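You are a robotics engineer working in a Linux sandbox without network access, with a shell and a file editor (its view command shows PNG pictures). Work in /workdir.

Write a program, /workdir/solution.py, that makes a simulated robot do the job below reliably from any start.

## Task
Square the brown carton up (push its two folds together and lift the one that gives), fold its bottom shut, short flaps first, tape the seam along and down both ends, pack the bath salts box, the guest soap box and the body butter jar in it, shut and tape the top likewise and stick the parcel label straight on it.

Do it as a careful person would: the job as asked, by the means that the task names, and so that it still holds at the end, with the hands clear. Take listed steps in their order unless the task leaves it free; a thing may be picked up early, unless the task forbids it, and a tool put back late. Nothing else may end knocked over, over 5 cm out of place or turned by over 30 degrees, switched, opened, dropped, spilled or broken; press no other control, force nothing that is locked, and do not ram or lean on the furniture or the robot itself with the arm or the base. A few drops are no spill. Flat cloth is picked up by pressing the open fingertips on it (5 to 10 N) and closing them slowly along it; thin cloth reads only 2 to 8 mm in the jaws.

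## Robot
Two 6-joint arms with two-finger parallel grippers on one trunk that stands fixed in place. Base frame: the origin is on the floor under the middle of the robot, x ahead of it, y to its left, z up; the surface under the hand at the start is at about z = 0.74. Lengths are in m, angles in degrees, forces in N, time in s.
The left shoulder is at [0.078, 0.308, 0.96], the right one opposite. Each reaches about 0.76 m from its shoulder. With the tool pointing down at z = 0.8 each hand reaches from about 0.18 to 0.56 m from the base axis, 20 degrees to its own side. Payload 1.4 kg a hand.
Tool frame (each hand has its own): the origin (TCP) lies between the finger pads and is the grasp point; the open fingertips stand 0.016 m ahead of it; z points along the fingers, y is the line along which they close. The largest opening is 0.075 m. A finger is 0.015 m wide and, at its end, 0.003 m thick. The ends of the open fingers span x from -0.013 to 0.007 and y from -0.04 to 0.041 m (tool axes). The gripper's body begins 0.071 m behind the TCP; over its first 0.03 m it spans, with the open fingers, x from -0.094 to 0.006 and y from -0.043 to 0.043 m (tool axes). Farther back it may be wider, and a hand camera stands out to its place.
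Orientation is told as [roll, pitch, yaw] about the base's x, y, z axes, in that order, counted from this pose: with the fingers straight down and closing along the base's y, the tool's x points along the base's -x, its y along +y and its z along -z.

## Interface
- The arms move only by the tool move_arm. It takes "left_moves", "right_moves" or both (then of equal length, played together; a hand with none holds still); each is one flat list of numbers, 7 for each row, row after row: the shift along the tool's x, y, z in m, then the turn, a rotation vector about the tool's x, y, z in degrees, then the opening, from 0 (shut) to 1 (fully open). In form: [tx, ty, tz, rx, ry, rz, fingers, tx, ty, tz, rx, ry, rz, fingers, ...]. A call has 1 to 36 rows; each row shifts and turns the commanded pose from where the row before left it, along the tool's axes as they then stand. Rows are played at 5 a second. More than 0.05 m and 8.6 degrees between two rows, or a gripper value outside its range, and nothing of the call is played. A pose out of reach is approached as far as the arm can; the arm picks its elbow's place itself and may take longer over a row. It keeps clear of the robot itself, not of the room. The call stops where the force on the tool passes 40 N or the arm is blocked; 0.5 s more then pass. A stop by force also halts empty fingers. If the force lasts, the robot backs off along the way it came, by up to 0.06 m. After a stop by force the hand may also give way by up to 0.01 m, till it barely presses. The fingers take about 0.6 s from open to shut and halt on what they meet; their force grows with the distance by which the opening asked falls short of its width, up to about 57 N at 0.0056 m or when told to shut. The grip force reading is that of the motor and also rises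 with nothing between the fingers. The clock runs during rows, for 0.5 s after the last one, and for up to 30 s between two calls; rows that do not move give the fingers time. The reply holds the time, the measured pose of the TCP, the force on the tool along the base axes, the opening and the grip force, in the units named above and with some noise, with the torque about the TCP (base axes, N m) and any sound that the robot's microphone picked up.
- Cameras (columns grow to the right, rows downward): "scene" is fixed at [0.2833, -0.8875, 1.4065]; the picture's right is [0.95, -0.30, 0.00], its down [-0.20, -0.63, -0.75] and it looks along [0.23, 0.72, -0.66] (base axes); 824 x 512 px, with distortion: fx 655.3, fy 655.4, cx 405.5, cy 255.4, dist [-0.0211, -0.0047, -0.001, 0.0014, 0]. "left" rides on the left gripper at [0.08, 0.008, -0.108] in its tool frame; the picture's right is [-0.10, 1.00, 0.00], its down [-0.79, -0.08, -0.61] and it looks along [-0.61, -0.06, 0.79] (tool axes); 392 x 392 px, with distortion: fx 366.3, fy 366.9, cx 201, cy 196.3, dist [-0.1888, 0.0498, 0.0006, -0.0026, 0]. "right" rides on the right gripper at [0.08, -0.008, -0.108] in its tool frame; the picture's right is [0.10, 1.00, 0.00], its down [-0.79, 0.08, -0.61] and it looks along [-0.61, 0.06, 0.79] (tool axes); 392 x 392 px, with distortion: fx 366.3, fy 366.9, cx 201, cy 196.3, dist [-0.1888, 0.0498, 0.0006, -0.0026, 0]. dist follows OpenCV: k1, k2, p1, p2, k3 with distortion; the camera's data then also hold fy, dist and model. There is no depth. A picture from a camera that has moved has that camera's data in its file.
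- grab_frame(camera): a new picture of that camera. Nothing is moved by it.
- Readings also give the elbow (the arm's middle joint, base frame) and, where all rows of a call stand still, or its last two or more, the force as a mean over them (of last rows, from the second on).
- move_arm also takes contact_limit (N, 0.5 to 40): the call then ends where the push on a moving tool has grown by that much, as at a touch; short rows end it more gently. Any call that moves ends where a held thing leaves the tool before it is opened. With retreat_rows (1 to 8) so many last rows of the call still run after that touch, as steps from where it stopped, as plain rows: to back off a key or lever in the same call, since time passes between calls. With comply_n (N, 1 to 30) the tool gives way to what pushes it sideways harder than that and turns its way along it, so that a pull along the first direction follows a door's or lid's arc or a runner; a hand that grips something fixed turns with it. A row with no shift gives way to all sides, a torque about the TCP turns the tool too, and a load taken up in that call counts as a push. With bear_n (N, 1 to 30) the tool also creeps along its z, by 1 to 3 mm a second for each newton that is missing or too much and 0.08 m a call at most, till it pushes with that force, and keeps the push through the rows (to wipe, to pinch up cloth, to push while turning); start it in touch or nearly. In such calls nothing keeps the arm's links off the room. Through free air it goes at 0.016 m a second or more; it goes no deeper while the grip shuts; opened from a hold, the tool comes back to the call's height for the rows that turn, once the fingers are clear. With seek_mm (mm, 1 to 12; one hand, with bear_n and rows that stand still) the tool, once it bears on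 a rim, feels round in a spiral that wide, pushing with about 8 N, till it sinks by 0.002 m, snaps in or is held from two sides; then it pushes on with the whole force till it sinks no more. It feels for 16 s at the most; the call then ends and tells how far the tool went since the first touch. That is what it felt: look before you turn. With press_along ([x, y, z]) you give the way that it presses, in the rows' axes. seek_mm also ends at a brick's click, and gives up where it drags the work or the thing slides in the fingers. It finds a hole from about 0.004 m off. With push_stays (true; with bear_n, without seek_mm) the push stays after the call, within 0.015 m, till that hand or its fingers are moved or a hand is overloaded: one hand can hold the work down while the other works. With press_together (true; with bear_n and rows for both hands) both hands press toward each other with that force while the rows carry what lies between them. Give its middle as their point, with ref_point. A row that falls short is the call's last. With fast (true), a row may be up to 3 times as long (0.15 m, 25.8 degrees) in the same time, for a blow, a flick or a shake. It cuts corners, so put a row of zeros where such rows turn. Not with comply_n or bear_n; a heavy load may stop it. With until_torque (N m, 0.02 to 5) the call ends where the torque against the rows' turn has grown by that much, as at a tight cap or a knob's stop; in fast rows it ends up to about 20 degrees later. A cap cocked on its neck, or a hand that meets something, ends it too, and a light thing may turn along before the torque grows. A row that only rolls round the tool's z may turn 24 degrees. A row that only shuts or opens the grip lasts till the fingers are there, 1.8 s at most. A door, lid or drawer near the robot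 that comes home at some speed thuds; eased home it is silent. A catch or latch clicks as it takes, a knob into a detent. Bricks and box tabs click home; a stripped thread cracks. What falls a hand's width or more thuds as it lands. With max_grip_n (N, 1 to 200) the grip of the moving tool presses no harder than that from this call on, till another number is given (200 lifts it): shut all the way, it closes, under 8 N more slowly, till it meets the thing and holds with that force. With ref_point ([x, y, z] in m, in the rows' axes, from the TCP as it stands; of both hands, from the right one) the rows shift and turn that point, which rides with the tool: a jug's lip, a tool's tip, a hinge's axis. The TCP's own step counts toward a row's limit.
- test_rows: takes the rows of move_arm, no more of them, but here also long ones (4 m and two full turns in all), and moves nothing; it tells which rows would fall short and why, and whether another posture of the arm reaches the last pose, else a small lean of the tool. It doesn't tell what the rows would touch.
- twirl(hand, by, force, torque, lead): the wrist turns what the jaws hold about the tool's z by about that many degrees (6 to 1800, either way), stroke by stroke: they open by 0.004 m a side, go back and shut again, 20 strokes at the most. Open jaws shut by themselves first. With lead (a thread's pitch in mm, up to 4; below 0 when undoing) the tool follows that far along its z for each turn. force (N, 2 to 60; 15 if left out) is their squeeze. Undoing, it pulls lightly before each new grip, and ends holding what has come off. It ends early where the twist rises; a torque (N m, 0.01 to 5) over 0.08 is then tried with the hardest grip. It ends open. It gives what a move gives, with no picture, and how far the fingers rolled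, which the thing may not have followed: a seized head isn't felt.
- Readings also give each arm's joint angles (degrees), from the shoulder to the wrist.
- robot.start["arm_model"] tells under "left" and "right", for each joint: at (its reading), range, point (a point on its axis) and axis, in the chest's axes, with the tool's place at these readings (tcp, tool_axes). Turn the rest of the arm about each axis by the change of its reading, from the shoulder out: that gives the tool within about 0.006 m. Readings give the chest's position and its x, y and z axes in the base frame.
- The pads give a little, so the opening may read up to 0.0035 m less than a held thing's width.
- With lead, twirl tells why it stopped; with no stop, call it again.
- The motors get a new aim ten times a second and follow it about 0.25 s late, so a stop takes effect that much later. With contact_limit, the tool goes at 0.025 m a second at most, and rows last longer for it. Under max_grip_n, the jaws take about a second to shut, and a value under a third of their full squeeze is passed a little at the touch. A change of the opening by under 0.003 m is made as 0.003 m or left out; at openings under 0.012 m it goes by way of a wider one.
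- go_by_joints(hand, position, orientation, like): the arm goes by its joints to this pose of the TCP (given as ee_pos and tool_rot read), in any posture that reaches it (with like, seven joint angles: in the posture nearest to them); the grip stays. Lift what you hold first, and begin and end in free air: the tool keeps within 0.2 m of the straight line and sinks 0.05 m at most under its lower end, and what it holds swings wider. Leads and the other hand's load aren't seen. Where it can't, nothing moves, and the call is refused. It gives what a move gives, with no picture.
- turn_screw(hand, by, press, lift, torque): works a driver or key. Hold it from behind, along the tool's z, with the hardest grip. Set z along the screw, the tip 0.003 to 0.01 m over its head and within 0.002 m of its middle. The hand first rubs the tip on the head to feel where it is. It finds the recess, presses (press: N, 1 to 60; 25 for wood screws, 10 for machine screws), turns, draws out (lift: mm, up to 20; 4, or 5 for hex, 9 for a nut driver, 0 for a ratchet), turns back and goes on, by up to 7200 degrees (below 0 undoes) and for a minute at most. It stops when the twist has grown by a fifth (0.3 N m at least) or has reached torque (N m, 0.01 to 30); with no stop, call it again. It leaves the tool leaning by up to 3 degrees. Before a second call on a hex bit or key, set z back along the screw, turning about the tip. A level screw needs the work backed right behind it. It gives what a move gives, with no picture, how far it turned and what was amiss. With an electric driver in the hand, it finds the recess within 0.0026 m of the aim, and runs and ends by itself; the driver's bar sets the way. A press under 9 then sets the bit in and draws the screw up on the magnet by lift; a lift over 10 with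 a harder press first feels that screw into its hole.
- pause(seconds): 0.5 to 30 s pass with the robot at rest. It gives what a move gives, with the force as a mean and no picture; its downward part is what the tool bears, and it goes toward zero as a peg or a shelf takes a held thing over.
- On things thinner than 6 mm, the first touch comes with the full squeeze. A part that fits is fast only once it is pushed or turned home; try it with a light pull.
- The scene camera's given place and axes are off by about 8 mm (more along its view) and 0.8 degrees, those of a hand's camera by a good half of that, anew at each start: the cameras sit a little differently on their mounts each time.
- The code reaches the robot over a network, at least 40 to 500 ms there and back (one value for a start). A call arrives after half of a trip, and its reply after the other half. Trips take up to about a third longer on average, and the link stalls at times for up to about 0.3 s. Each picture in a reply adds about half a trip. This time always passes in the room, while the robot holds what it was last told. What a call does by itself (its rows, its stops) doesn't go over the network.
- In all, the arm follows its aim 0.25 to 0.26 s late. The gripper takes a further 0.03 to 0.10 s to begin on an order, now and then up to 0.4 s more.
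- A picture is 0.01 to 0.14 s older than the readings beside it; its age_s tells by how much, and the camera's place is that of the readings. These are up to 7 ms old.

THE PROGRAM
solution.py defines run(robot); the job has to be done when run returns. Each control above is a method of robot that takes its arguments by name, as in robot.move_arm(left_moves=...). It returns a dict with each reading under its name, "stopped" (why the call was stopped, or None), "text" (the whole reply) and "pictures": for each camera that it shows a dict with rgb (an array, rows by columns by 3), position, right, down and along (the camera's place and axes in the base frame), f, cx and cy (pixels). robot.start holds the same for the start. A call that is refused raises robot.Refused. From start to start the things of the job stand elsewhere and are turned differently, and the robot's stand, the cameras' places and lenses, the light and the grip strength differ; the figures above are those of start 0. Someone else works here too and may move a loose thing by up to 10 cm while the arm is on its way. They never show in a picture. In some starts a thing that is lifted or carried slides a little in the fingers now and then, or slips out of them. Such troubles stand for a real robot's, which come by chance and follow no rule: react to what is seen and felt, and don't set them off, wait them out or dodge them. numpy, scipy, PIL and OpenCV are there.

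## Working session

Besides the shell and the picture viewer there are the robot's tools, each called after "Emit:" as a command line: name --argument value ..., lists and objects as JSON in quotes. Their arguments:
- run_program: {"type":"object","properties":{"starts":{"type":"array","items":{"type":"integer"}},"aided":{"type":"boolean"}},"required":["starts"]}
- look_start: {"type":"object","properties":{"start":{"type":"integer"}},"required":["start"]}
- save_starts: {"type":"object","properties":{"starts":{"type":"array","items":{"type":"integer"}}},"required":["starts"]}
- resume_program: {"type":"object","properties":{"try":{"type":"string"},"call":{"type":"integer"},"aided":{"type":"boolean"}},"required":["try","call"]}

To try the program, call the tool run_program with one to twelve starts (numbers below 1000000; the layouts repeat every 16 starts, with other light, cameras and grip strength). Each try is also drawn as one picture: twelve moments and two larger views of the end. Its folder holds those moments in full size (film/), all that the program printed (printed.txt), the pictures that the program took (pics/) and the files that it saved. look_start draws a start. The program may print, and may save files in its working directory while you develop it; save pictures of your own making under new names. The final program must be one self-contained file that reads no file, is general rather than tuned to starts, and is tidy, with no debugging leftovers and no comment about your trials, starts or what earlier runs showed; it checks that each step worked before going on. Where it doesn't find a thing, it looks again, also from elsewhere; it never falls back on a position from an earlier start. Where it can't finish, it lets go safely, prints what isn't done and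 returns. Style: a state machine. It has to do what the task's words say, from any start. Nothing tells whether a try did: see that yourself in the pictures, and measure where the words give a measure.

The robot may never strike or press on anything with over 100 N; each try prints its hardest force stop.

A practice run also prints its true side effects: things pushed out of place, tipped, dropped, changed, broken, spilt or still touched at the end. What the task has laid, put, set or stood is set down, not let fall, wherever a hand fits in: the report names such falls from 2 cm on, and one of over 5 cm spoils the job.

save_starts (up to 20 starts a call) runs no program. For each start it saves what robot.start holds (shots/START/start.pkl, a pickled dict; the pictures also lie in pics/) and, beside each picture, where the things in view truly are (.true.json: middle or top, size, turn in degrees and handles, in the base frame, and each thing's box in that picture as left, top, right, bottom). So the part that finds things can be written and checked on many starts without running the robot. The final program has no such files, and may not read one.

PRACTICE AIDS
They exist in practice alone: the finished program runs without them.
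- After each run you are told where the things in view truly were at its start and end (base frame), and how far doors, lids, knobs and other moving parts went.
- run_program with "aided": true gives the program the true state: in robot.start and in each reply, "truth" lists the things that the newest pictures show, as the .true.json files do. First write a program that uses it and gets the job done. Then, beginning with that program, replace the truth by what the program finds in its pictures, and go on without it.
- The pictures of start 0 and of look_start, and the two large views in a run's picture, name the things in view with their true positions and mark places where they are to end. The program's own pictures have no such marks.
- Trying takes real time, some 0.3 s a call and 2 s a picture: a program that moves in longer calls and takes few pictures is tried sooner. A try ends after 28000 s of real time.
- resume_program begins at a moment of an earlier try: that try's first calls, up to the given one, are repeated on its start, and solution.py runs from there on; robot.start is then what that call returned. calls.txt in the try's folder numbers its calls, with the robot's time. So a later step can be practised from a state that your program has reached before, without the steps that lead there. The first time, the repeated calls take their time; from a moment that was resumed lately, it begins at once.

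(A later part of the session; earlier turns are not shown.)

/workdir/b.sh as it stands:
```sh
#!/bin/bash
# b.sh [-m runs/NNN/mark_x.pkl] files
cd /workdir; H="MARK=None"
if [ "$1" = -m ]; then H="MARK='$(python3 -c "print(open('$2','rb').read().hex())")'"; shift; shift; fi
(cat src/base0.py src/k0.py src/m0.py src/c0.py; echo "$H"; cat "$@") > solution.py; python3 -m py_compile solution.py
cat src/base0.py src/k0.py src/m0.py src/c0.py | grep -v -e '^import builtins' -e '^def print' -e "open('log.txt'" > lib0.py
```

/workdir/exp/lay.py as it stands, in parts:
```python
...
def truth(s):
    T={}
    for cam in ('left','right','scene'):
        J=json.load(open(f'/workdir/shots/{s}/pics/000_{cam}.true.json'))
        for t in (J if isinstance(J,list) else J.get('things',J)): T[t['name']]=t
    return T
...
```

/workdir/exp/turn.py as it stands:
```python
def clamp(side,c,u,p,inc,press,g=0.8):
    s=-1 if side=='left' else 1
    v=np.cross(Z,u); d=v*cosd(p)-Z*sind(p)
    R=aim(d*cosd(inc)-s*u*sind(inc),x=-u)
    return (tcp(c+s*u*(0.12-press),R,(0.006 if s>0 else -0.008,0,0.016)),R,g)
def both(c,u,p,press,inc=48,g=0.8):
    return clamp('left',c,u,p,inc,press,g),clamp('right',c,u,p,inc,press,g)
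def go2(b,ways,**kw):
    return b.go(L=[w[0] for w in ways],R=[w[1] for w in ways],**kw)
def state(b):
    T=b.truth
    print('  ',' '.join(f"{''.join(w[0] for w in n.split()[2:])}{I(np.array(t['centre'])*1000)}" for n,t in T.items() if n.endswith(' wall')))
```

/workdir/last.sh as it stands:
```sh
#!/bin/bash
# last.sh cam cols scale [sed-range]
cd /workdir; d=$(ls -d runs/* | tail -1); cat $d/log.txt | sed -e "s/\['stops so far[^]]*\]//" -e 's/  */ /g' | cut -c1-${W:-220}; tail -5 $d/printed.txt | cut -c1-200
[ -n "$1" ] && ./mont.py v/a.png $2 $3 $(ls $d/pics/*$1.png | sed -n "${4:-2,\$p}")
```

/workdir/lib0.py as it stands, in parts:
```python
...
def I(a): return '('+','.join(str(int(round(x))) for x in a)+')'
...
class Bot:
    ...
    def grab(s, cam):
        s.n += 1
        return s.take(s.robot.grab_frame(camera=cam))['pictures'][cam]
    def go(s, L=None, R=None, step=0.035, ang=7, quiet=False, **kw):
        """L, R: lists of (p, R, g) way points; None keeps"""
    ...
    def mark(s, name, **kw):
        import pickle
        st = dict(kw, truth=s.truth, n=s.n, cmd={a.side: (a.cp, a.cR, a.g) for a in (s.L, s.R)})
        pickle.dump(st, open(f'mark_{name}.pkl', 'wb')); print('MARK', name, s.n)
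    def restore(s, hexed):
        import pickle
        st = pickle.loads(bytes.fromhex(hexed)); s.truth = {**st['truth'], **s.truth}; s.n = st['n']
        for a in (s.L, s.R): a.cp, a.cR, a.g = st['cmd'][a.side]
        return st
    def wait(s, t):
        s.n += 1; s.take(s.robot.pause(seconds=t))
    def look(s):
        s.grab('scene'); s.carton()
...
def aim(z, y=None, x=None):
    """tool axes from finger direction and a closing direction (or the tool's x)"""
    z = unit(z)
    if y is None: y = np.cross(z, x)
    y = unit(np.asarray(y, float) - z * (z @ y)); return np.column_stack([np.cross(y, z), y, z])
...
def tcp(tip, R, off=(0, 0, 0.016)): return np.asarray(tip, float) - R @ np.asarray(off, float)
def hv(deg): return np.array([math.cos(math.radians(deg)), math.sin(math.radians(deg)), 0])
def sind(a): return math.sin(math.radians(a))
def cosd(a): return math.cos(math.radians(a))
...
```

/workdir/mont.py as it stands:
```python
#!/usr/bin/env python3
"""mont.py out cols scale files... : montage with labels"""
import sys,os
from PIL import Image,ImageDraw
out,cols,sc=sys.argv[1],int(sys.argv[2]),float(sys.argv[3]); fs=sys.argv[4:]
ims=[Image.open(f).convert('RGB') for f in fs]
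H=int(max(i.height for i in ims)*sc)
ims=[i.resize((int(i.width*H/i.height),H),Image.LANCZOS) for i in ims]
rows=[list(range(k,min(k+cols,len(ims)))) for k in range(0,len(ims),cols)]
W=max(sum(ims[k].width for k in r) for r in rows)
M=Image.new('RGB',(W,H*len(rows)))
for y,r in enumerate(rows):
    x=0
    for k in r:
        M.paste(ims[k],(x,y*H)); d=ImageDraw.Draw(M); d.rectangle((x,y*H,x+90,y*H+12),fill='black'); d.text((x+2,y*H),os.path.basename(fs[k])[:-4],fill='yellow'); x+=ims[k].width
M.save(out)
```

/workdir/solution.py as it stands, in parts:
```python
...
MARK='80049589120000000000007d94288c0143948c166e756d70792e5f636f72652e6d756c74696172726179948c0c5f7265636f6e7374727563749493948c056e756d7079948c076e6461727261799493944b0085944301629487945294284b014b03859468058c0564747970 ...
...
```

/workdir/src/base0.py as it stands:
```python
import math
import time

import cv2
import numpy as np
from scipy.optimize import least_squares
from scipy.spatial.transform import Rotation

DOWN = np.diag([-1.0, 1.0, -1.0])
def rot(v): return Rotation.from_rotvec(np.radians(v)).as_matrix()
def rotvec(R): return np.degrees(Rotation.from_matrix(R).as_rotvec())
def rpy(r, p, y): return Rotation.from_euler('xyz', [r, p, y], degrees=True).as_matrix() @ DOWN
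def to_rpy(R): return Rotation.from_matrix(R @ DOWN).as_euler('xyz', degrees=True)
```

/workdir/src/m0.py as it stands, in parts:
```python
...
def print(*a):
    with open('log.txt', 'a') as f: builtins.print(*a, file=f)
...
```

```bash
cd /workdir && ./last.sh scene 4 0.45
```

```text
#27 t37.8 R p(462,-210,840) e(2,-4,0) eR(-1,0,-1) f(0,-1,4) w0 
 carton (486,-144,743) -96.0 1 btf=-1 bw=56 fbf=1 lbf=2 ltf=4 lw=124 rw=124
#29 t39.9 R p(467,-225,820) e(6,0,4) eR(1,-1,-1) f(-1,1,7) w0 
 carton (487,-145,742) -97.0 1 bbf=1 btf=-1 bw=55 fbf=1 lbf=2 ltf=5 lw=125 rw=125
#31 t41.7 R p(470,-235,800) e(8,1,6) eR(1,-2,-2) f(-1,1,7) w0 
 carton (488,-152,745) -98.0 3 bbf=2 btf=-2 bw=45 fbf=3 ltf=6 lw=135 rbf=-1 rw=135
 lw(508,28,807) bw(497,-32,870) rw(476,-212,808)
#33 t45.3 R p(468,-365,896) e(4,-2,-2) eR(0,-1,-1) f(-2,0,-3) w0 
 carton (483,-153,742) -98.0 0 bbf=2 btf=-1 bw=99 fbf=1 ltf=6 lw=81 rbf=-1 rw=81
#35 t46.9 R p(471,-386,937) e(7,-2,-1) eR(0,-1,-1) f(1,1,-2) w0 
 carton (483,-153,742) -98.0 0 bbf=2 btf=-1 bw=99 fbf=1 ltf=1 lw=81 rbf=-1 rw=81
 carton (483,-153,742) -98.0 0 bbf=2 btf=-1 bw=99 fbf=1 ltf=1 lw=81 rbf=-1 rw=81
MARK square 38
#39 t57.9 L p(508,56,977) e(-2,3,-5) eR(0,2,1) f(-6,1,1) w60 R p(455,-358,978) e(4,-1,-4) eR(-1,0,-1) f(-4,6,-1) w60 
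 carton (483,-153,742) -98.0 0 bbf=2 btf=-1 bw=99 fbf=1 ltf=1 lw=81 rbf=-1 rw=81
 !! near left {'fin-jarb': 1}
#41 t60.4 L p(505,33,823) e(-2,-1,-8) eR(0,3,0) f(-2,2,6) w60 R p(454,-336,826) e(1,1,-5) eR(0,2,-1) f(-2,0,4) w60 
 carton (483,-153,742) -98.0 0 bbf=2 btf=-1 bw=99 fbf=1 ltf=1 lw=81 rbf=-1 rw=81
 !! near left {'fin-jarb': -5}
#43 t62.7 L p(502,-15,836) e(2,1,5) eR(0,-1,0) f(-3,4,5) w60 R p(461,-288,829) e(1,-1,-2) eR(0,0,0) f(0,-3,3) w60 
 carton (488,-148,742) -98.0 0 bbf=2 btf=-1 bw=90 fbf=1 ltf=1 lw=90 rbf=-1 rw=90
 !! near left {'fin-jarb': -5}
#45 t64.7 L p(514,-15,836) e(16,17,6) eR(0,-1,6) f(-2,14,6) w60 R p(473,-281,829) e(11,-10,-2) eR(0,0,-4) f(-2,-12,4) w60 
 carton (502,-146,742) -99.0 0 bbf=2 btf=-1 bw=90 fbf=1 lbf=3 ltf=1 lw=90 rbf=-1 rw=90
 lw(521,-25,829) bw(502,-145,915) rw(484,-266,829)
MARK held 46
#47 t66.8 L p(510,-14,891) e(18,18,-3) eR(2,-2,6) f(0,8,-4) w60 R p(469,-281,889) e(12,-10,-6) eR(-2,-1,-3) f(-1,-6,-4) w60 
 carton (486,-144,782) -99.0 14 bbf=2 btf=-1 bw=81 fbf=1 lbf=3 ltf=1 lw=99 rbf=-1 rw=99
#49 t68.8 L p(498,-28,924) e(11,2,4) eR(0,-3,1) f(1,1,-3) w60 R p(459,-272,920) e(7,-2,-1) eR(0,-2,0) f(1,-2,-4) w60 
 carton (521,-162,793) -102.0 25 bbf=1 btf=-1 bw=62 fbf=1 ftf=1 lbf=2 ltf=1 lw=118 rw=118
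#51 t70.6 L p(491,-28,932) e(10,2,4) eR(0,-3,1) f(-6,3,-1) w60 R p(453,-271,930) e(6,-1,0) eR(0,-3,0) f(-6,2,1) w60 
 carton (518,-164,791) -100.0 24 bbf=1 btf=-1 bw=62 fbf=1 ftf=1 lbf=2 ltf=1 lw=118 rbf=2 rw=118
#53 t72.6 L p(480,-24,914) e(5,5,-1) eR(1,-2,1) f(-9,6,-2) w60 R p(449,-268,923) e(7,1,7) eR(2,-3,-1) f(-4,1,4) w60 
 carton (515,-163,790) -98.0 23 bbf=1 btf=-1 bw=61 fbf=1 ftf=1 lbf=2 ltf=1 lw=119 rbf=1 rw=119
 lw(529,-44,924) bw(513,-147,963) rw(499,-266,829)
#55 t74.8 L p(481,-18,882) e(6,11,0) eR(2,0,1) f(1,9,4) w60 R p(447,-269,892) e(5,0,9) eR(3,-1,-2) f(-1,-5,1) w60 
 carton (517,-160,776) -98.0 17 btf=-1 bw=67 fbf=1 ftf=1 lbf=4 ltf=1 lw=113 rbf=2 rw=113
#57 t77.2 L p(484,12,879) e(3,1,-3) eR(0,0,1) f(9,-3,-1) w60 R p(440,-309,884) e(4,0,1) eR(0,-1,-1) f(-4,5,1) w60 
 carton (511,-178,742) -96.0 0 btf=-1 bw=88 fbf=1 ftf=1 lbf=1 ltf=1 lw=92 rbf=2 rw=92
 lw(524,-54,829) bw(511,-173,915) rw(498,-296,829)
MARK stood 58
```

View /workdir/v/a.png

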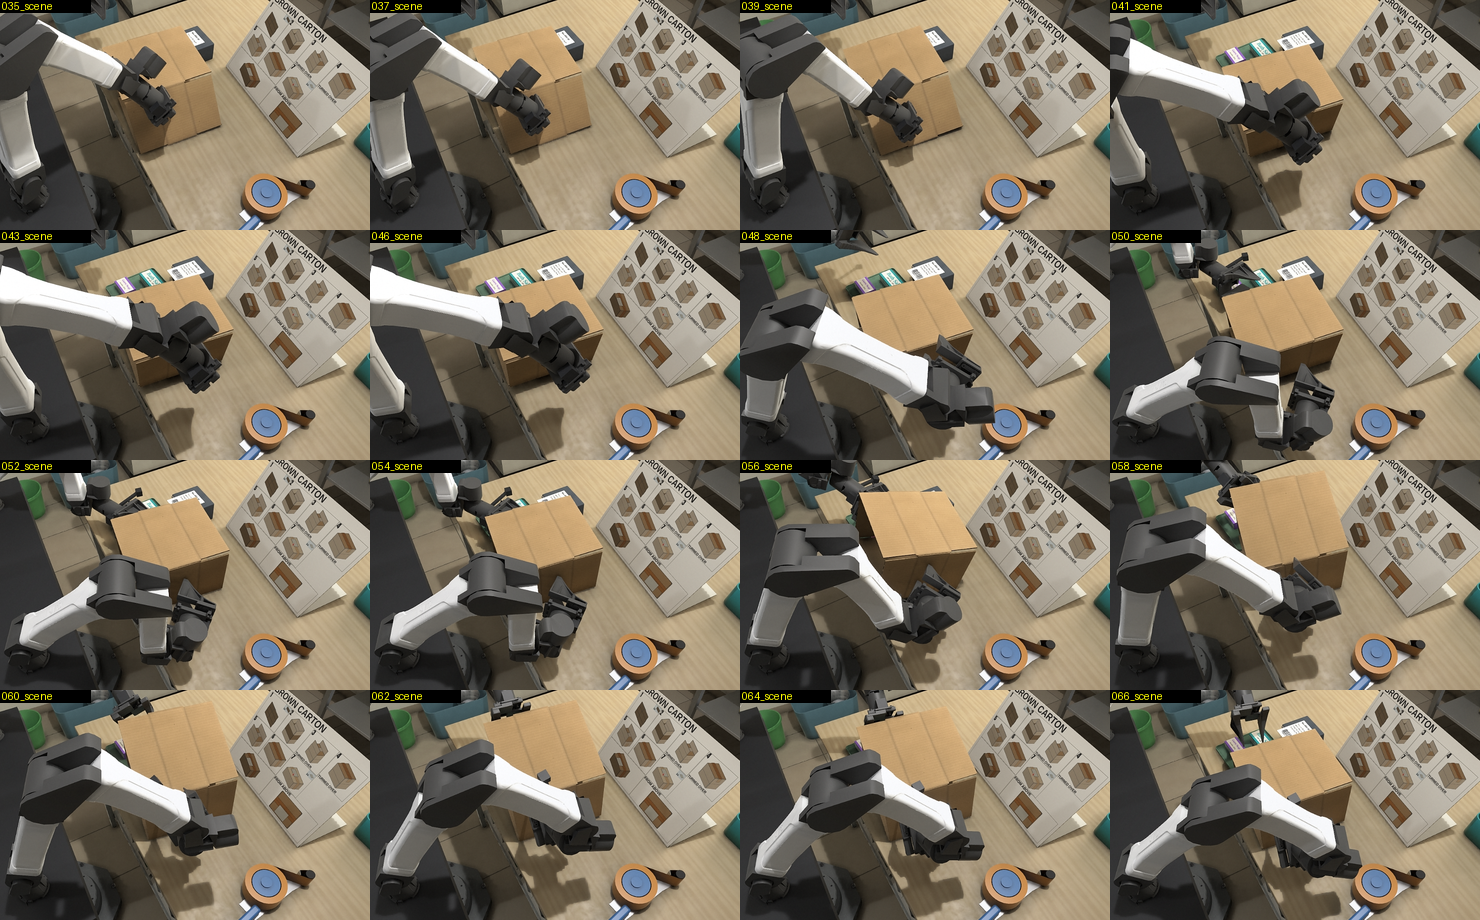

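```bash
cd /workdir
cat > exp/t3.py <<'E'
def run(robot):
    b=Bot(robot); st=b.restore(MARK); u=st['u']; C=st['C']; v=np.cross(Z,u)
    P=0.028
    C=C-0.015*v
    go2(b,[both(C,u,12,P,58)],step=0.005); b.look(); state(b)
    go2(b,[both(C+0.04*Z,u,12,P,58)],step=0.01); b.look(); state(b)
    for f in (20,40,60,80):
        h=0.085*cosd(f)+0.139*sind(f)+0.03
        c=C-0.03*v*f/80+0.005*v*sind(f); c[2]=0.74+h+0.005*cosd(f)
        go2(b,[both(c,u,12+f,P,58)],step=0.015); b.look(); state(b)
    c[2]=0.74+0.142
    go2(b,[both(c,u,95,P,58)],step=0.008); b.look()
    go2(b,[both(c,u,95,-0.025,58)],step=0.008); b.look(); state(b)
    b.mark('stood',C=c,u=u)
E
./b.sh -m runs/015_start8/mark_held.pkl exp/turn.py exp/t3.py
```

```text
(no output)
```

Emit:
resume_program --try "runs/015_start8" --call 46 --aided true

```text
start 8: the program ran to its end; ended at 82 s after 16 calls; force stops 0; side effects: pc carton right is still touched; picture: runs/016_start8/film.png
truly, at the start (base frame, m): brown carton middle [0.489, -0.187, 0.742], turned -89.0 degrees; bath salts box middle [0.554, 0.103, 0.763], turned -86.0 degrees; brown carton inside top [0.445, -0.187, 0.828], turned -89.0 degrees; guest soap box middle [0.457, 0.139, 0.759], turned -86.0 degrees; body butter jar middle [0.463, 0.042, 0.764], turned -86.0 degrees; parcel label middle [0.664, 0.054, 0.815], turned -90.0 degrees; brown carton left bottom flap middle [0.399, -0.153, 0.749], turned to 0.0 degrees (shut 90.0, open 0.0); brown carton front bottom flap middle [0.395, -0.188, 0.742], turned to 0.0 degrees (shut 90.0, open 0.0); brown carton left wall middle [0.488, -0.151, 0.749], turned to 2.0 degrees (shut 90.0, open 0.0); brown carton back bottom flap middle [0.398, -0.358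, 0.752], turned to 0.0 degrees (shut 90.0, open 0.0); brown carton right bottom flap middle [0.403, -0.393, 0.745], turned to -0.0 degrees (shut 90.0, open 0.0); brown carton back wall middle [0.492, -0.356, 0.752], turned to 178.0 degrees (shut 90.0, open 0.0); brown carton left top flap middle [0.578, -0.15, 0.749], turned to 0.0 degrees (shut 90.0, open 0.0); brown carton front top flap middle [0.583, -0.185, 0.742], turned to 0.0 degrees (shut 90.0, open 0.0); brown carton right wall middle [0.493, -0.392, 0.745], turned to 2.0 degrees (shut 90.0, open 0.0); brown carton back top flap middle [0.586, -0.355, 0.752], turned to 0.0 degrees (shut 90.0, open 0.0)
truly, at the end (base frame, m): brown carton middle [0.468, -0.17, 0.742], turned -97.0 degrees; bath salts box middle [0.554, 0.106, 0.763], turned -88.0 degrees; guest soap box middle [0.458, 0.144, 0.759], turned -88.0 degrees; body butter jar middle [0.461, 0.047, 0.764], turned -88.0 degrees; parcel label middle [0.664, 0.054, 0.815], turned -90.0 degrees; brown carton right wall middle [0.453, -0.289, 0.829], turned to 90.9 degrees (shut 90.0, open 0.0); brown carton right bottom flap middle [0.364, -0.277, 0.828], turned to 1.5 degrees (shut 90.0, open 0.0); brown carton left wall middle [0.483, -0.047, 0.829], turned to 90.9 degrees (shut 90.0, open 0.0); brown carton left bottom flap middle [0.394, -0.037, 0.829], turned to 1.2 degrees (shut 90.0, open 0.0); brown carton right top flap middle [0.542, -0.3, 0.829], turned to -0.0 degrees (shut 90.0, open 0.0); brown carton left top flap middle [0.572, -0.059, 0.829], turned to 1.2 degrees (shut 90.0, open 0.0); brown carton back wall middle [0.468, -0.167, 0.915], turned to 89.1 degrees (shut 90.0, open 0.0); brown carton back bottom flap middle [0.375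, -0.155, 0.915], turned to 0.8 degrees (shut 90.0, open 0.0); toiletries tray middle [0.504, 0.104, 0.745], turned -88.0 degrees; brown carton back top flap middle [0.561, -0.178, 0.916], turned to -0.9 degrees (shut 90.0, open 0.0); brown carton front bottom flap middle [0.375, -0.158, 0.743], turned to 1.1 degrees (shut 90.0, open 0.0)
truly, parts that move: brown carton left bottom flap turns from 90 (shut) to 0 (open) degrees: 0 at the start, 0 to 5.3 on the way, 1.2 at the end; brown carton front bottom flap turns from 90 (shut) to 0 (open) degrees: 0 at the start, 0 to 3.2 on the way, 1.1 at the end; brown carton left wall turns from 90 (shut) to 0 (open) degrees: 2 at the start, 2 to 135 on the way, 90.9 at the end; brown carton back bottom flap turns from 90 (shut) to 0 (open) degrees: 0 at the start, 0 to 1.6 on the way, 0.8 at the end; brown carton right bottom flap turns from 90 (shut) to 0 (open) degrees: -0 at the start, -0.7 to 4.6 on the way, 1.5 at the end; brown carton back wall turns from 90 (shut) to 0 (open) degrees: 178 at the start, 45 to 178 on the way, 89.1 at the end; brown carton left top flap turns from 90 (shut) to 0 (open) degrees: 0 at the start, 0 to 1.2 on the way, 1.2 at the end; brown carton front top flap turns from 90 (shut) to 0 (open) degrees: 0 at the start, 0 to 1.1 on the way, 1.1 at the end
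```

```bash
cd /workdir && ./last.sh scene 4 0.45 '1,$p'
```

```text
 !! near left {'fin-jarb': -2}
#47 t66.7 L p(509,-15,836) e(27,27,6) eR(0,-2,10) f(4,16,4) w60 R p(472,-277,828) e(22,-19,-2) eR(-1,0,-8) f(-2,-19,6) w60 
 carton (502,-145,742) -98.0 0 bbf=2 btf=-1 bw=90 fbf=1 lbf=5 ltf=1 lw=90 rbf=-1 rw=90
 lw(519,-23,829) bw(500,-143,916) rw(483,-264,829)
 !! near left {'fin-jarb': 1}
#49 t68.9 L p(507,-13,863) e(25,29,-7) eR(2,-1,10) f(6,15,-7) w60 R p(470,-275,863) e(20,-17,-8) eR(-1,1,-8) f(0,-17,-5) w60 
 carton (494,-140,769) -98.0 4 bbf=2 btf=-1 bw=94 fbf=1 lbf=5 ltf=1 lw=86 rbf=-1 rw=86
 lw(514,-21,850) bw(501,-142,943) rw(480,-262,863)
#51 t70.9 L p(501,-9,888) e(24,32,-15) eR(5,-1,10) f(0,13,-5) w60 R p(461,-273,892) e(17,-15,-12) eR(-4,0,-5) f(-2,-13,-4) w60 
 carton (513,-143,742) -98.0 0 bbf=1 btf=-1 bw=90 fbf=1 lbf=2 ltf=1 lw=90 rbf=-1 rw=90
 lw(530,-22,829) bw(513,-142,915) rw(496,-263,829)
#53 t72.7 L p(501,-10,918) e(30,30,-12) eR(6,-5,9) f(2,13,-3) w60 R p(455,-272,917) e(16,-16,-14) eR(-7,-4,-2) f(-2,-16,-4) w60 
 carton (501,-142,743) -100.0 1 bbf=1 btf=-1 bw=90 fbf=1 lbf=3 ltf=1 lw=90 rbf=-1 rw=90
 lw(520,-22,830) bw(497,-142,916) rw(477,-262,830)
#55 t74.6 L p(492,-8,923) e(27,32,-14) eR(8,-6,7) f(-4,18,0) w60 R p(441,-269,922) e(7,-13,-17) eR(-7,-3,0) f(-7,-13,1) w60 
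 carton (488,-140,743) -102.0 2 bbf=1 btf=-1 bw=91 fbf=2 ftf=1 lbf=4 ltf=1 lw=89 rbf=-1 rw=89
 lw(511,-22,830) bw(482,-143,917) rw(460,-260,830)
#57 t76.4 L p(486,-2,903) e(27,37,-21) eR(11,-7,5) f(-4,20,-1) w60 R p(440,-266,924) e(12,-11,-2) eR(-3,-7,0) f(-4,-15,7) w60 
 carton (466,-159,755) -99.0 6 bbf=1 btf=-1 bw=74 fbf=1 ftf=1 lbf=4 ltf=1 lw=106 rbf=3 rw=106
 lw(487,-26,854) bw(471,-132,926) rw(450,-265,828)
#59 t78.9 L p(467,3,869) e(8,41,-14) eR(10,-1,3) f(-2,35,10) w60 R p(436,-259,910) e(8,-4,24) eR(6,-1,-4) f(-5,-23,17) w60 
 carton (465,-159,742) -98.0 0 bbf=1 btf=-1 bw=78 fbf=1 ftf=1 lbf=5 ltf=1 lw=102 rbf=5 rw=102
#61 t81.5 L p(468,14,880) e(2,0,-3) eR(1,0,1) f(3,-1,-3) w60 R p(426,-306,885) e(5,2,0) eR(0,-1,-1) f(-4,4,2) w60 
 carton (468,-170,742) -97.0 0 bbf=1 btf=-1 bw=89 fbf=1 ftf=1 lbf=1 ltf=1 lw=91 rbf=2 rw=91
 lw(483,-47,829) bw(468,-167,915) rw(453,-289,829)
MARK stood 62
```

```bash
cd /workdir && cat > exp/t4.py <<'E'
def run(robot):
    b=Bot(robot); st=b.restore(MARK); u=st['u']; C=st['C']; v=np.cross(Z,u)
    P=0.022
    C=C-0.01*v
    go2(b,[both(C,u,12,P,62)],step=0.005); b.look(); state(b)
    go2(b,[both(C+0.06*Z,u,12,P,62)],step=0.01); b.look(); state(b)
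    b.wait(3); b.look(); state(b)
    b.grab('left'); b.grab('right')
    for f in (4,8,12,16):
        go2(b,[both(C+0.06*Z,u,12+f,P,62)],step=0.015,ang=2); b.look(); state(b)
    b.grab('left'); b.grab('right')
E
./b.sh -m runs/015_start8/mark_held.pkl exp/turn.py exp/t4.py
```

```text
(no output)
```

Emit:
resume_program --try "runs/015_start8" --call 46 --aided true

```text
start 8: the program ran to its end; ended at 82 s after 18 calls; force stops 0; side effects: pc carton right is still touched; pc carton left is still touched; pc carton left bottom is still touched; picture: runs/017_start8/film.png
truly, at the start (base frame, m): brown carton middle [0.489, -0.187, 0.742], turned -89.0 degrees; bath salts box middle [0.554, 0.103, 0.763], turned -86.0 degrees; brown carton inside top [0.445, -0.187, 0.828], turned -89.0 degrees; guest soap box middle [0.457, 0.139, 0.759], turned -86.0 degrees; body butter jar middle [0.463, 0.042, 0.764], turned -86.0 degrees; parcel label middle [0.664, 0.054, 0.815], turned -90.0 degrees; brown carton left bottom flap middle [0.399, -0.153, 0.749], turned to 0.0 degrees (shut 90.0, open 0.0); brown carton front bottom flap middle [0.395, -0.188, 0.742], turned to 0.0 degrees (shut 90.0, open 0.0); brown carton left wall middle [0.488, -0.151, 0.749], turned to 2.0 degrees (shut 90.0, open 0.0); brown carton back bottom flap middle [0.398, -0.358, 0.752], turned to 0.0 degrees (shut 90.0, open 0.0); brown carton right bottom flap middle [0.403, -0.393, 0.745], turned to -0.0 degrees (shut 90.0, open 0.0); brown carton back wall middle [0.492, -0.356, 0.752], turned to 178.0 degrees (shut 90.0, open 0.0); brown carton left top flap middle [0.578, -0.15, 0.749], turned to 0.0 degrees (shut 90.0, open 0.0); brown carton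 front top flap middle [0.583, -0.185, 0.742], turned to 0.0 degrees (shut 90.0, open 0.0); brown carton right wall middle [0.493, -0.392, 0.745], turned to 2.0 degrees (shut 90.0, open 0.0); brown carton back top flap middle [0.586, -0.355, 0.752], turned to 0.0 degrees (shut 90.0, open 0.0)
truly, at the end (base frame, m): brown carton middle [0.467, -0.137, 0.789], turned -100.0 degrees; parcel label middle [0.664, 0.054, 0.815], turned -90.0 degrees; brown carton right wall middle [0.472, -0.259, 0.879], turned to 88.2 degrees (shut 90.0, open 0.0); brown carton left wall middle [0.514, -0.019, 0.864], turned to 88.2 degrees (shut 90.0, open 0.0); brown carton left bottom flap middle [0.43, -0.005, 0.891], turned to 3.8 degrees (shut 90.0, open 0.0); brown carton right bottom flap middle [0.388, -0.242, 0.906], turned to -0.7 degrees (shut 90.0, open 0.0); brown carton right top flap middle [0.556, -0.275, 0.852], turned to -0.0 degrees (shut 90.0, open 0.0); brown carton left top flap middle [0.598, -0.037, 0.837], turned to 1.2 degrees (shut 90.0, open 0.0); brown carton back wall middle [0.519, -0.141, 0.954], turned to 91.8 degrees (shut 90.0, open 0.0); toiletries tray middle [0.504, 0.1, 0.745], turned -86.0 degrees; brown carton back bottom flap middle [0.431, -0.123, 0.982], turned to 1.6 degrees (shut 90.0, open 0.0); brown carton front bottom flap middle [0.38, -0.119, 0.818], turned to 1.2 degrees (shut 90.0, open 0.0); brown carton back top flap middle [0.608, -0.158, 0.927], turned to -1.2 degrees (shut 90.0, open 0.0); brown carton front top flap middle [0.555, -0.154, 0.761], turned to 0.8 degrees (shut 90.0, open 0.0); label feeder middle [0.69, 0.054, 0.777], turned -90.0 degrees; blue tape gun middle [0.533, -0.551, 0.769], turned 11.0 degrees
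truly, parts that move: brown carton left bottom flap turns from 90 (shut) to 0 (open) degrees: 0 at the start, 0 to 3.8 on the way, 3.8 at the end; brown carton front bottom flap turns from 90 (shut) to 0 (open) degrees: 0 at the start, 0 to 1.2 on the way, 1.2 at the end; brown carton left wall turns from 90 (shut) to 0 (open) degrees: 2 at the start, 2 to 90.5 on the way, 88.2 at the end; brown carton back bottom flap turns from 90 (shut) to 0 (open) degrees: 0 at the start, 0 to 1.6 on the way, 1.6 at the end; brown carton right bottom flap turns from 90 (shut) to 0 (open) degrees: -0 at the start, -0.7 to -0 on the way, -0.7 at the end; brown carton back wall turns from 90 (shut) to 0 (open) degrees: 178 at the start, 89.5 to 178 on the way, 91.8 at the end; brown carton left top flap turns from 90 (shut) to 0 (open) degrees: 0 at the start, 0 to 1.2 on the way, 1.2 at the end; brown carton front top flap turns from 90 (shut) to 0 (open) degrees: 0 at the start, 0 to 0.8 on the way, 0.8 at the end
```

```bash
cd /workdir && ./last.sh; d=$(ls -d runs/* | tail -1); ./mont.py v/a.png 3 0.8 $(ls $d/pics/*left.png $d/pics/*right.png | tail -4) $(ls $d/pics/*scene.png | sed -n '3p;$p')
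```

```text
 !! near left {'fin-jarb': -3}
#47 t66.5 L p(514,-14,836) e(26,23,6) eR(0,-2,9) f(-2,13,8) w60 R p(476,-280,829) e(21,-15,-2) eR(-2,0,-7) f(-2,-13,4) w60 
 carton (504,-145,742) -98.0 0 bbf=2 btf=-1 bw=90 fbf=1 lbf=1 ltf=1 lw=90 rbf=-1 rw=90
 lw(521,-23,829) bw(503,-143,916) rw(486,-264,829)
 !! near left {'fin-jarb': 1}
#49 t68.9 L p(514,-12,885) e(25,25,-5) eR(1,-1,9) f(6,10,-6) w60 R p(472,-277,883) e(17,-12,-7) eR(-1,1,-6) f(1,-13,-5) w60 
 carton (497,-141,791) -99.0 3 bbf=2 btf=-1 bw=92 fbf=1 lbf=1 ltf=1 lw=88 rbf=-1 rw=88
 lw(519,-21,874) bw(503,-141,964) rw(481,-261,882)
 carton (496,-141,790) -99.0 3 bbf=2 btf=-1 bw=92 fbf=1 lbf=1 ltf=1 lw=88 rbf=-1 rw=88
 lw(519,-21,872) bw(503,-141,964) rw(480,-261,882)
#55 t75.6 L p(513,-11,881) e(24,26,-9) eR(2,0,9) f(0,12,-6) w60 R p(470,-277,884) e(15,-12,-6) eR(-1,1,-5) f(-1,-11,-4) w60 
 carton (488,-139,788) -99.0 7 bbf=2 btf=-1 bw=93 fbf=1 lbf=1 ltf=1 lw=87 rbf=-1 rw=87
 lw(517,-20,868) bw(507,-141,960) rw(478,-260,881)
#57 t77.4 L p(512,-10,878) e(24,26,-12) eR(3,0,9) f(0,13,-6) w60 R p(469,-276,884) e(14,-11,-6) eR(-1,1,-5) f(0,-12,-4) w60 
 carton (480,-138,787) -99.0 11 bbf=2 btf=-1 bw=93 fbf=1 lbf=2 ltf=1 lw=87 rbf=-1 rw=87
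 lw(516,-20,865) bw(512,-141,958) rw(476,-260,880)
#59 t79.2 L p(513,-10,877) e(24,27,-13) eR(3,0,9) f(-1,13,-6) w60 R p(467,-275,885) e(12,-10,-6) eR(-1,1,-4) f(-1,-11,-3) w60 
 carton (473,-137,787) -100.0 15 bbf=2 btf=-1 bw=93 fbf=1 lbf=3 ltf=1 lw=87 rbf=-1 rw=87
 lw(515,-19,862) bw(516,-141,955) rw(474,-259,879)
#61 t81.1 L p(512,-10,878) e(24,27,-12) eR(4,-1,9) f(0,12,-5) w60 R p(466,-275,885) e(11,-10,-6) eR(-2,0,-4) f(0,-11,-4) w60 
 carton (467,-137,789) -100.0 18 bbf=2 btf=-1 bw=92 fbf=1 ftf=1 lbf=4 ltf=1 lw=88 rbf=-1 rw=88
 lw(514,-19,864) bw(519,-141,954) rw(472,-259,879)
```

View /workdir/v/a.png

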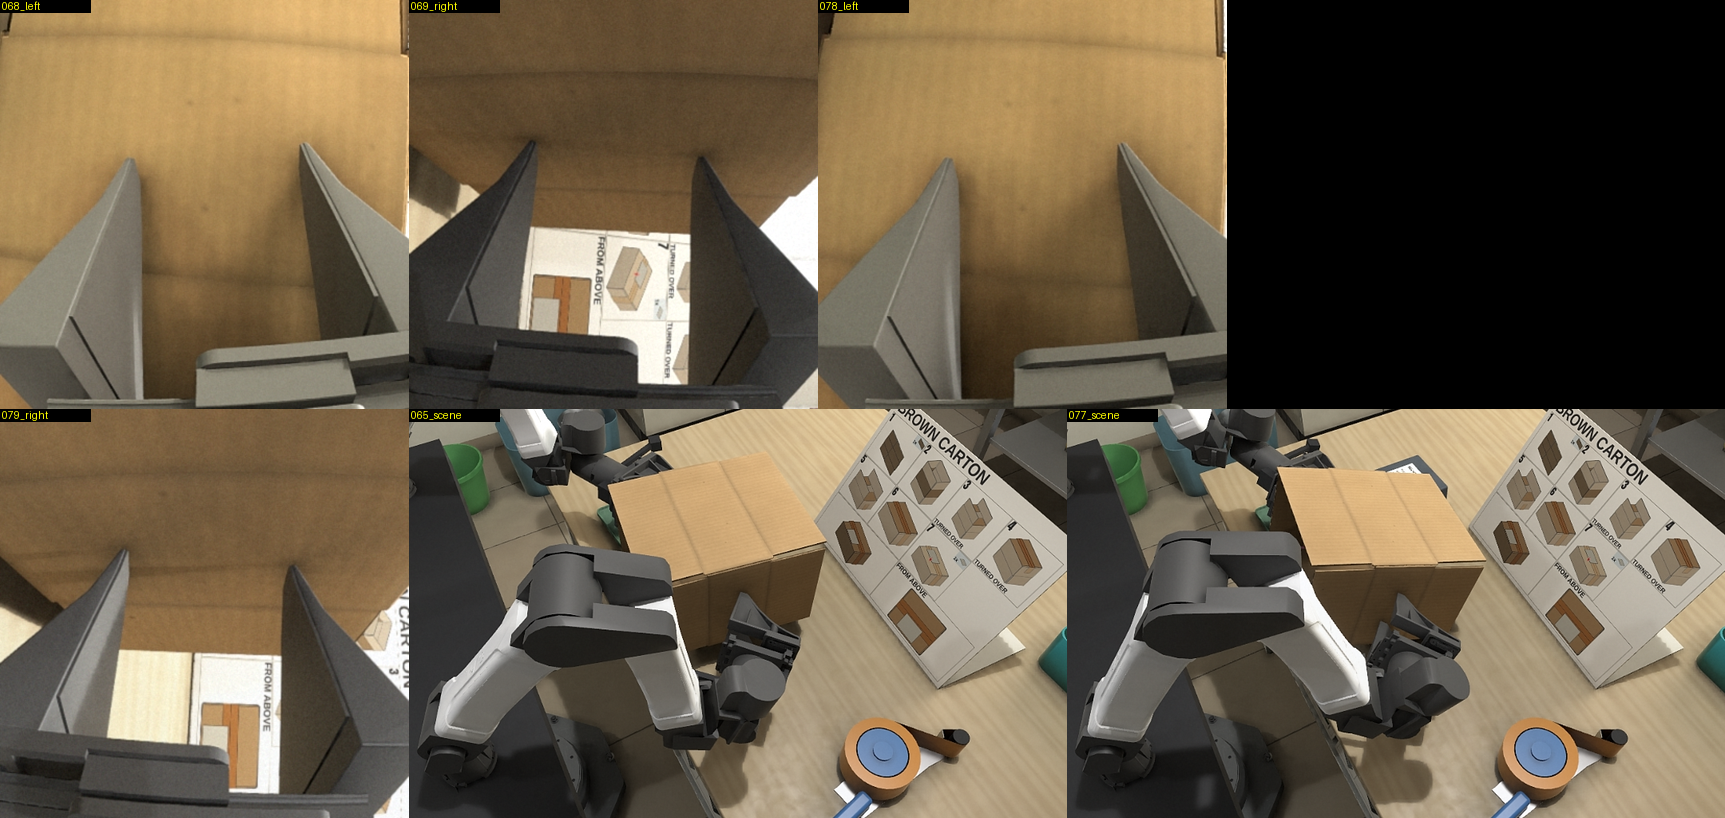

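```bash
cd /workdir && cat > exp/turn.py <<'E'
def clamp(side,c,u,p,inc,press,g=0.8):
    s=-1 if side=='left' else 1
    v=np.cross(Z,u); d=v*cosd(p)-Z*sind(p)
    R=aim(d*cosd(inc)-s*u*sind(inc),x=-u)
    return (tcp(c+s*u*(0.12-press),R,(0.006 if s>0 else -0.008,0,0.016)),R,g)
def both(c,u,p,press,inc=(72,58),g=0.8):
    return clamp('left',c,u,p,inc[0],press,g),clamp('right',c,u,p,inc[1],press,g)
def go2(b,ways,**kw):
    return b.go(L=[w[0] for w in ways],R=[w[1] for w in ways],**kw)
def state(b):
    T=b.truth
    print('  ',' '.join(f"{''.join(w[0] for w in n.split()[2:])}{I(np.array(t['centre'])*1000)}" for n,t in T.items() if n.endswith(' wall')))
E
cat > exp/t3.py <<'E'
def run(robot):
    b=Bot(robot); st=b.restore(MARK); u=st['u']; C=st['C']; v=np.cross(Z,u)
    P=0.022
    C=C-0.005*v
    go2(b,[both(C,u,12,P)],step=0.005); b.look(); state(b)
    go2(b,[both(C+0.04*Z,u,12,P)],step=0.01); b.look(); state(b)
    for f in (20,40,60,80):
        h=0.085*cosd(f)+0.139*sind(f)+0.04
        c=C-0.04*v*f/80; c[2]=0.74+h+0.005*cosd(f)
        go2(b,[both(c,u,12+f,P,(72,58-f/10))],step=0.008,ang=3.5); b.look(); state(b)
    c[2]=0.74+0.15
    go2(b,[both(c,u,95,P,(72,50))],step=0.008); b.look()
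    go2(b,[both(c,u,95,-0.025,(72,50))],step=0.008); b.look(); state(b)
    b.mark('stood',C=c,u=u)
E
./b.sh -m runs/015_start8/mark_held.pkl exp/turn.py exp/t3.py
```

```text
(no output)
```

Emit:
resume_program --try "runs/015_start8" --call 46 --aided true

```text
start 8: the program ran to its end; ended at 84 s after 16 calls; force stops 0; side effects: pc carton right is still touched; pc carton back is still touched; picture: runs/018_start8/film.png
truly, at the start (base frame, m): brown carton middle [0.489, -0.187, 0.742], turned -89.0 degrees; bath salts box middle [0.554, 0.103, 0.763], turned -86.0 degrees; brown carton inside top [0.445, -0.187, 0.828], turned -89.0 degrees; guest soap box middle [0.457, 0.139, 0.759], turned -86.0 degrees; body butter jar middle [0.463, 0.042, 0.764], turned -86.0 degrees; parcel label middle [0.664, 0.054, 0.815], turned -90.0 degrees; brown carton left bottom flap middle [0.399, -0.153, 0.749], turned to 0.0 degrees (shut 90.0, open 0.0); brown carton front bottom flap middle [0.395, -0.188, 0.742], turned to 0.0 degrees (shut 90.0, open 0.0); brown carton left wall middle [0.488, -0.151, 0.749], turned to 2.0 degrees (shut 90.0, open 0.0); brown carton back bottom flap middle [0.398, -0.358, 0.752], turned to 0.0 degrees (shut 90.0, open 0.0); brown carton right bottom flap middle [0.403, -0.393, 0.745], turned to -0.0 degrees (shut 90.0, open 0.0); brown carton back wall middle [0.492, -0.356, 0.752], turned to 178.0 degrees (shut 90.0, open 0.0); brown carton left top flap middle [0.578, -0.15, 0.749], turned to 0.0 degrees (shut 90.0, open 0.0); brown carton front top flap middle [0.583, -0.185, 0.742], turned to 0.0 degrees (shut 90.0, open 0.0); brown carton right wall middle [0.493, -0.392, 0.745], turned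 to 2.0 degrees (shut 90.0, open 0.0); brown carton back top flap middle [0.586, -0.355, 0.752], turned to 0.0 degrees (shut 90.0, open 0.0)
truly, at the end (base frame, m): brown carton middle [0.418, -0.16, 0.742], turned -96.0 degrees; bath salts box middle [0.554, 0.103, 0.763], turned -86.0 degrees; guest soap box middle [0.457, 0.139, 0.759], turned -86.0 degrees; body butter jar middle [0.463, 0.042, 0.764], turned -86.0 degrees; parcel label middle [0.664, 0.054, 0.815], turned -90.0 degrees; brown carton left wall middle [0.431, -0.036, 0.829], turned to 91.9 degrees (shut 90.0, open 0.0); brown carton right wall middle [0.405, -0.279, 0.829], turned to 91.9 degrees (shut 90.0, open 0.0); brown carton left top flap middle [0.521, -0.047, 0.829], turned to 1.4 degrees (shut 90.0, open 0.0); brown carton right top flap middle [0.495, -0.288, 0.828], turned to 0.3 degrees (shut 90.0, open 0.0); brown carton back wall middle [0.418, -0.155, 0.915], turned to 88.1 degrees (shut 90.0, open 0.0); brown carton left bottom flap middle [0.342, -0.027, 0.829], turned to 1.0 degrees (shut 90.0, open 0.0); brown carton right bottom flap middle [0.316, -0.27, 0.828], turned to -0.7 degrees (shut 90.0, open 0.0); brown carton back top flap middle [0.512, -0.165, 0.916], turned to -0.8 degrees (shut 90.0, open 0.0); brown carton back bottom flap middle [0.325, -0.145, 0.914], turned to 1.3 degrees (shut 90.0, open 0.0); toiletries tray middle [0.504, 0.1, 0.745], turned -86.0 degrees; brown carton front top flap middle [0.511, -0.17, 0.742], turned to 0.8 degrees (shut 90.0, open 0.0)
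truly, parts that move: brown carton left bottom flap turns from 90 (shut) to 0 (open) degrees: 0 at the start, 0 to 3.3 on the way, 1 at the end; brown carton front bottom flap turns from 90 (shut) to 0 (open) degrees: 0 at the start, 0 to 1.3 on the way, 1 at the end; brown carton left wall turns from 90 (shut) to 0 (open) degrees: 2 at the start, 2 to 124.3 on the way, 91.9 at the end; brown carton back bottom flap turns from 90 (shut) to 0 (open) degrees: 0 at the start, 0 to 1.6 on the way, 1.3 at the end; brown carton right bottom flap turns from 90 (shut) to 0 (open) degrees: -0 at the start, -0.7 to -0 on the way, -0.7 at the end; brown carton back wall turns from 90 (shut) to 0 (open) degrees: 178 at the start, 55.7 to 178 on the way, 88.1 at the end; brown carton left top flap turns from 90 (shut) to 0 (open) degrees: 0 at the start, 0 to 1.4 on the way, 1.4 at the end; brown carton front top flap turns from 90 (shut) to 0 (open) degrees: 0 at the start, 0 to 1.1 on the way, 0.8 at the end
```

```bash
cd /workdir && ./last.sh scene 4 0.45 '1,$p'
```

```text
 !! near left {'fin-jarb': -3, 'body-jarb': 1}
#47 t66.5 L p(527,-17,836) e(30,21,6) eR(0,-2,10) f(0,13,6) w60 R p(475,-279,829) e(16,-14,-2) eR(-1,0,-6) f(-4,-13,2) w60 
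 carton (508,-146,742) -100.0 0 bbf=2 btf=-1 bw=89 fbf=1 lbf=3 ltf=1 lw=91 rbf=-1 rw=91
 lw(530,-25,829) bw(508,-143,916) rw(486,-265,829)
 !! near left {'fin-jarb': -1}
#49 t68.7 L p(524,-16,867) e(28,22,-3) eR(1,-1,10) f(6,12,-6) w60 R p(475,-279,864) e(16,-13,-7) eR(-1,1,-6) f(0,-14,-5) w60 
 carton (505,-145,772) -100.0 2 bbf=2 btf=-1 bw=91 fbf=1 lbf=1 ltf=1 lw=89 rbf=-1 rw=89
 lw(527,-24,856) bw(507,-143,946) rw(485,-264,862)
#51 t71.1 L p(507,-22,908) e(21,14,-2) eR(1,-3,7) f(2,7,-2) w60 R p(460,-272,909) e(11,-8,-6) eR(-3,-2,-3) f(0,-9,-2) w60 
 carton (469,-155,779) -106.0 18 bbf=1 btf=-1 bw=65 fbf=1 ftf=1 lbf=1 ltf=1 lw=115 rbf=-1 rw=115
 lw(503,-35,903) bw(474,-137,952) rw(440,-257,828)
#53 t73.7 L p(489,-31,936) e(13,4,0) eR(0,-3,2) f(1,2,-3) w60 R p(444,-263,940) e(4,-1,-2) eR(0,-1,0) f(-1,-2,-4) w60 
 carton (455,-167,791) -106.0 24 bbf=1 btf=-1 bw=56 fbf=1 ftf=1 lbf=1 ltf=1 lw=124 rbf=-1 rw=124
 lw(489,-46,925) bw(463,-140,961) rw(429,-261,827)
#55 t76.0 L p(470,-32,944) e(4,1,1) eR(0,-2,1) f(-7,3,0) w60 R p(436,-260,952) e(6,1,2) eR(0,-2,0) f(-3,1,2) w60 
 carton (444,-160,791) -102.0 24 bbf=1 btf=-1 bw=65 fbf=1 ftf=1 lbf=1 ltf=1 lw=115 rbf=-1 rw=115
 lw(466,-48,925) bw(442,-155,964) rw(420,-267,829)
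#57 t78.5 L p(460,-31,929) e(5,1,0) eR(0,-2,1) f(-7,3,-1) w60 R p(430,-259,944) e(8,1,5) eR(1,-3,-1) f(-3,1,2) w60 
 carton (430,-157,788) -102.0 23 bbf=1 btf=-1 bw=66 fbf=1 ftf=1 lbf=1 ltf=1 lw=114 rbf=-1 rw=114
 lw(455,-46,920) bw(431,-155,961) rw(406,-266,828)
#59 t80.8 L p(456,-27,886) e(2,5,-2) eR(2,0,1) f(0,7,1) w60 R p(432,-248,935) e(9,12,40) eR(11,-4,-2) f(-2,0,18) w60 
 carton (420,-158,783) -97.0 20 bbf=1 btf=-1 bw=62 fbf=1 ftf=1 lbf=1 ltf=1 lw=118 rbf=-1 rw=118
#61 t83.2 L p(463,14,886) e(2,0,-2) eR(1,0,1) f(-3,-1,-1) w60 R p(426,-295,926) e(10,12,30) eR(9,2,-5) f(-2,3,12) w60 
 carton (418,-160,742) -96.0 0 bbf=1 btf=-1 bw=88 fbf=1 ftf=1 lbf=1 ltf=1 lw=92 rbf=-1 rw=92
 lw(431,-36,829) bw(418,-155,915) rw(405,-279,829)
MARK stood 62
```

```bash
cd /workdir && cat > exp/t3.py <<'E'
def run(robot):
    b=Bot(robot); st=b.restore(MARK)
    c=b.truth['brown carton']; u=hv(c['yaw']); v=np.cross(Z,u); C=np.array(c['centre']); C[2]=0.74+0.092
    P=0.022
    go2(b,[both(C+0.03*Z,u,60,-0.06),both(C+0.01*Z,u,15,-0.05),both(C,u,15,-0.02)]); b.look()
    C=C-0.012*v
    go2(b,[both(C,u,15,P)],step=0.005); b.look(); state(b)
    b.mark('held',C=C,u=u)
    for f in (20,40,60,80):
        h=0.085*cosd(f)+0.139*sind(f)+0.025
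        c=C-0.02*v*f/80; c[2]=0.74+h+0.005*cosd(f)
        go2(b,[both(c,u,15+f,P,(72,58-f/10))],step=0.008,ang=3.5); b.look(); state(b)
    c[2]=0.74+0.148
    go2(b,[both(c,u,97,P,(72,50))],step=0.008); b.look()
    go2(b,[both(c,u,97,-0.025,(72,50))],step=0.008); b.look(); state(b)
    b.mark('stood',C=c,u=u)
E
./b.sh -m runs/016_start8/mark_stood.pkl exp/turn.py exp/t3.py
```

```text
(no output)
```

Emit:
resume_program --try "runs/016_start8" --call 62 --aided true

```text
start 8: the program ran to its end; ended at 104 s after 16 calls; force stops 0; side effects: pc carton right is still touched; picture: runs/019_start8/film.png
truly, at the start (base frame, m): brown carton middle [0.489, -0.187, 0.742], turned -89.0 degrees; bath salts box middle [0.554, 0.103, 0.763], turned -86.0 degrees; brown carton inside top [0.445, -0.187, 0.828], turned -89.0 degrees; guest soap box middle [0.457, 0.139, 0.759], turned -86.0 degrees; body butter jar middle [0.463, 0.042, 0.764], turned -86.0 degrees; parcel label middle [0.664, 0.054, 0.815], turned -90.0 degrees; brown carton left bottom flap middle [0.399, -0.153, 0.749], turned to 0.0 degrees (shut 90.0, open 0.0); brown carton front bottom flap middle [0.395, -0.188, 0.742], turned to 0.0 degrees (shut 90.0, open 0.0); brown carton left wall middle [0.488, -0.151, 0.749], turned to 2.0 degrees (shut 90.0, open 0.0); brown carton back bottom flap middle [0.398, -0.358, 0.752], turned to 0.0 degrees (shut 90.0, open 0.0); brown carton right bottom flap middle [0.403, -0.393, 0.745], turned to -0.0 degrees (shut 90.0, open 0.0); brown carton back wall middle [0.492, -0.356, 0.752], turned to 178.0 degrees (shut 90.0, open 0.0); brown carton left top flap middle [0.578, -0.15, 0.749], turned to 0.0 degrees (shut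 90.0, open 0.0); brown carton front top flap middle [0.583, -0.185, 0.742], turned to 0.0 degrees (shut 90.0, open 0.0); brown carton right wall middle [0.493, -0.392, 0.745], turned to 2.0 degrees (shut 90.0, open 0.0); brown carton back top flap middle [0.586, -0.355, 0.752], turned to 0.0 degrees (shut 90.0, open 0.0)
truly, at the end (base frame, m): brown carton middle [0.416, -0.271, 0.742], turned -95.0 degrees; bath salts box middle [0.554, 0.106, 0.763], turned -88.0 degrees; guest soap box middle [0.458, 0.144, 0.759], turned -88.0 degrees; body butter jar middle [0.461, 0.047, 0.764], turned -88.0 degrees; parcel label middle [0.664, 0.054, 0.815], turned -90.0 degrees; brown carton right wall middle [0.409, -0.346, 0.816], turned to 123.2 degrees (shut 90.0, open 0.0); brown carton right top flap middle [0.498, -0.354, 0.815], turned to 0.5 degrees (shut 90.0, open 0.0); brown carton right bottom flap middle [0.319, -0.337, 0.815], turned to 1.1 degrees (shut 90.0, open 0.0); brown carton left wall middle [0.432, -0.104, 0.814], turned to 123.2 degrees (shut 90.0, open 0.0); brown carton back wall middle [0.425, -0.178, 0.888], turned to 56.8 degrees (shut 90.0, open 0.0); brown carton left top flap middle [0.521, -0.113, 0.814], turned to 0.7 degrees (shut 90.0, open 0.0); brown carton left bottom flap middle [0.342, -0.096, 0.814], turned to 0.6 degrees (shut 90.0, open 0.0); brown carton back top flap middle [0.518, -0.187, 0.888], turned to -0.7 degrees (shut 90.0, open 0.0); brown carton back bottom flap middle [0.331, -0.17, 0.887], turned to 0.7 degrees (shut 90.0, open 0.0); brown carton front top flap middle [0.509, -0.28, 0.742], turned to 1.0 degrees (shut 90.0, open 0.0); brown carton front bottom flap middle [0.323, -0.262, 0.742], turned to 0.5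 degrees (shut 90.0, open 0.0)
truly, parts that move: brown carton left bottom flap turns from 90 (shut) to 0 (open) degrees: 0 at the start, 0 to 5.3 on the way, 0.6 at the end; brown carton front bottom flap turns from 90 (shut) to 0 (open) degrees: 0 at the start, 0 to 1.1 on the way, 0.5 at the end; brown carton left wall turns from 90 (shut) to 0 (open) degrees: 2 at the start, 2 to 135 on the way, 123.2 at the end; brown carton back bottom flap turns from 90 (shut) to 0 (open) degrees: 0 at the start, 0 to 1.6 on the way, 0.7 at the end; brown carton right bottom flap turns from 90 (shut) to 0 (open) degrees: -0 at the start, -0.7 to 4.6 on the way, 1.1 at the end; brown carton back wall turns from 90 (shut) to 0 (open) degrees: 178 at the start, 45 to 178 on the way, 56.8 at the end; brown carton left top flap turns from 90 (shut) to 0 (open) degrees: 0 at the start, 0 to 1.2 on the way, 0.7 at the end; brown carton front top flap turns from 90 (shut) to 0 (open) degrees: 0 at the start, 0 to 2.2 on the way, 1 at the end
```

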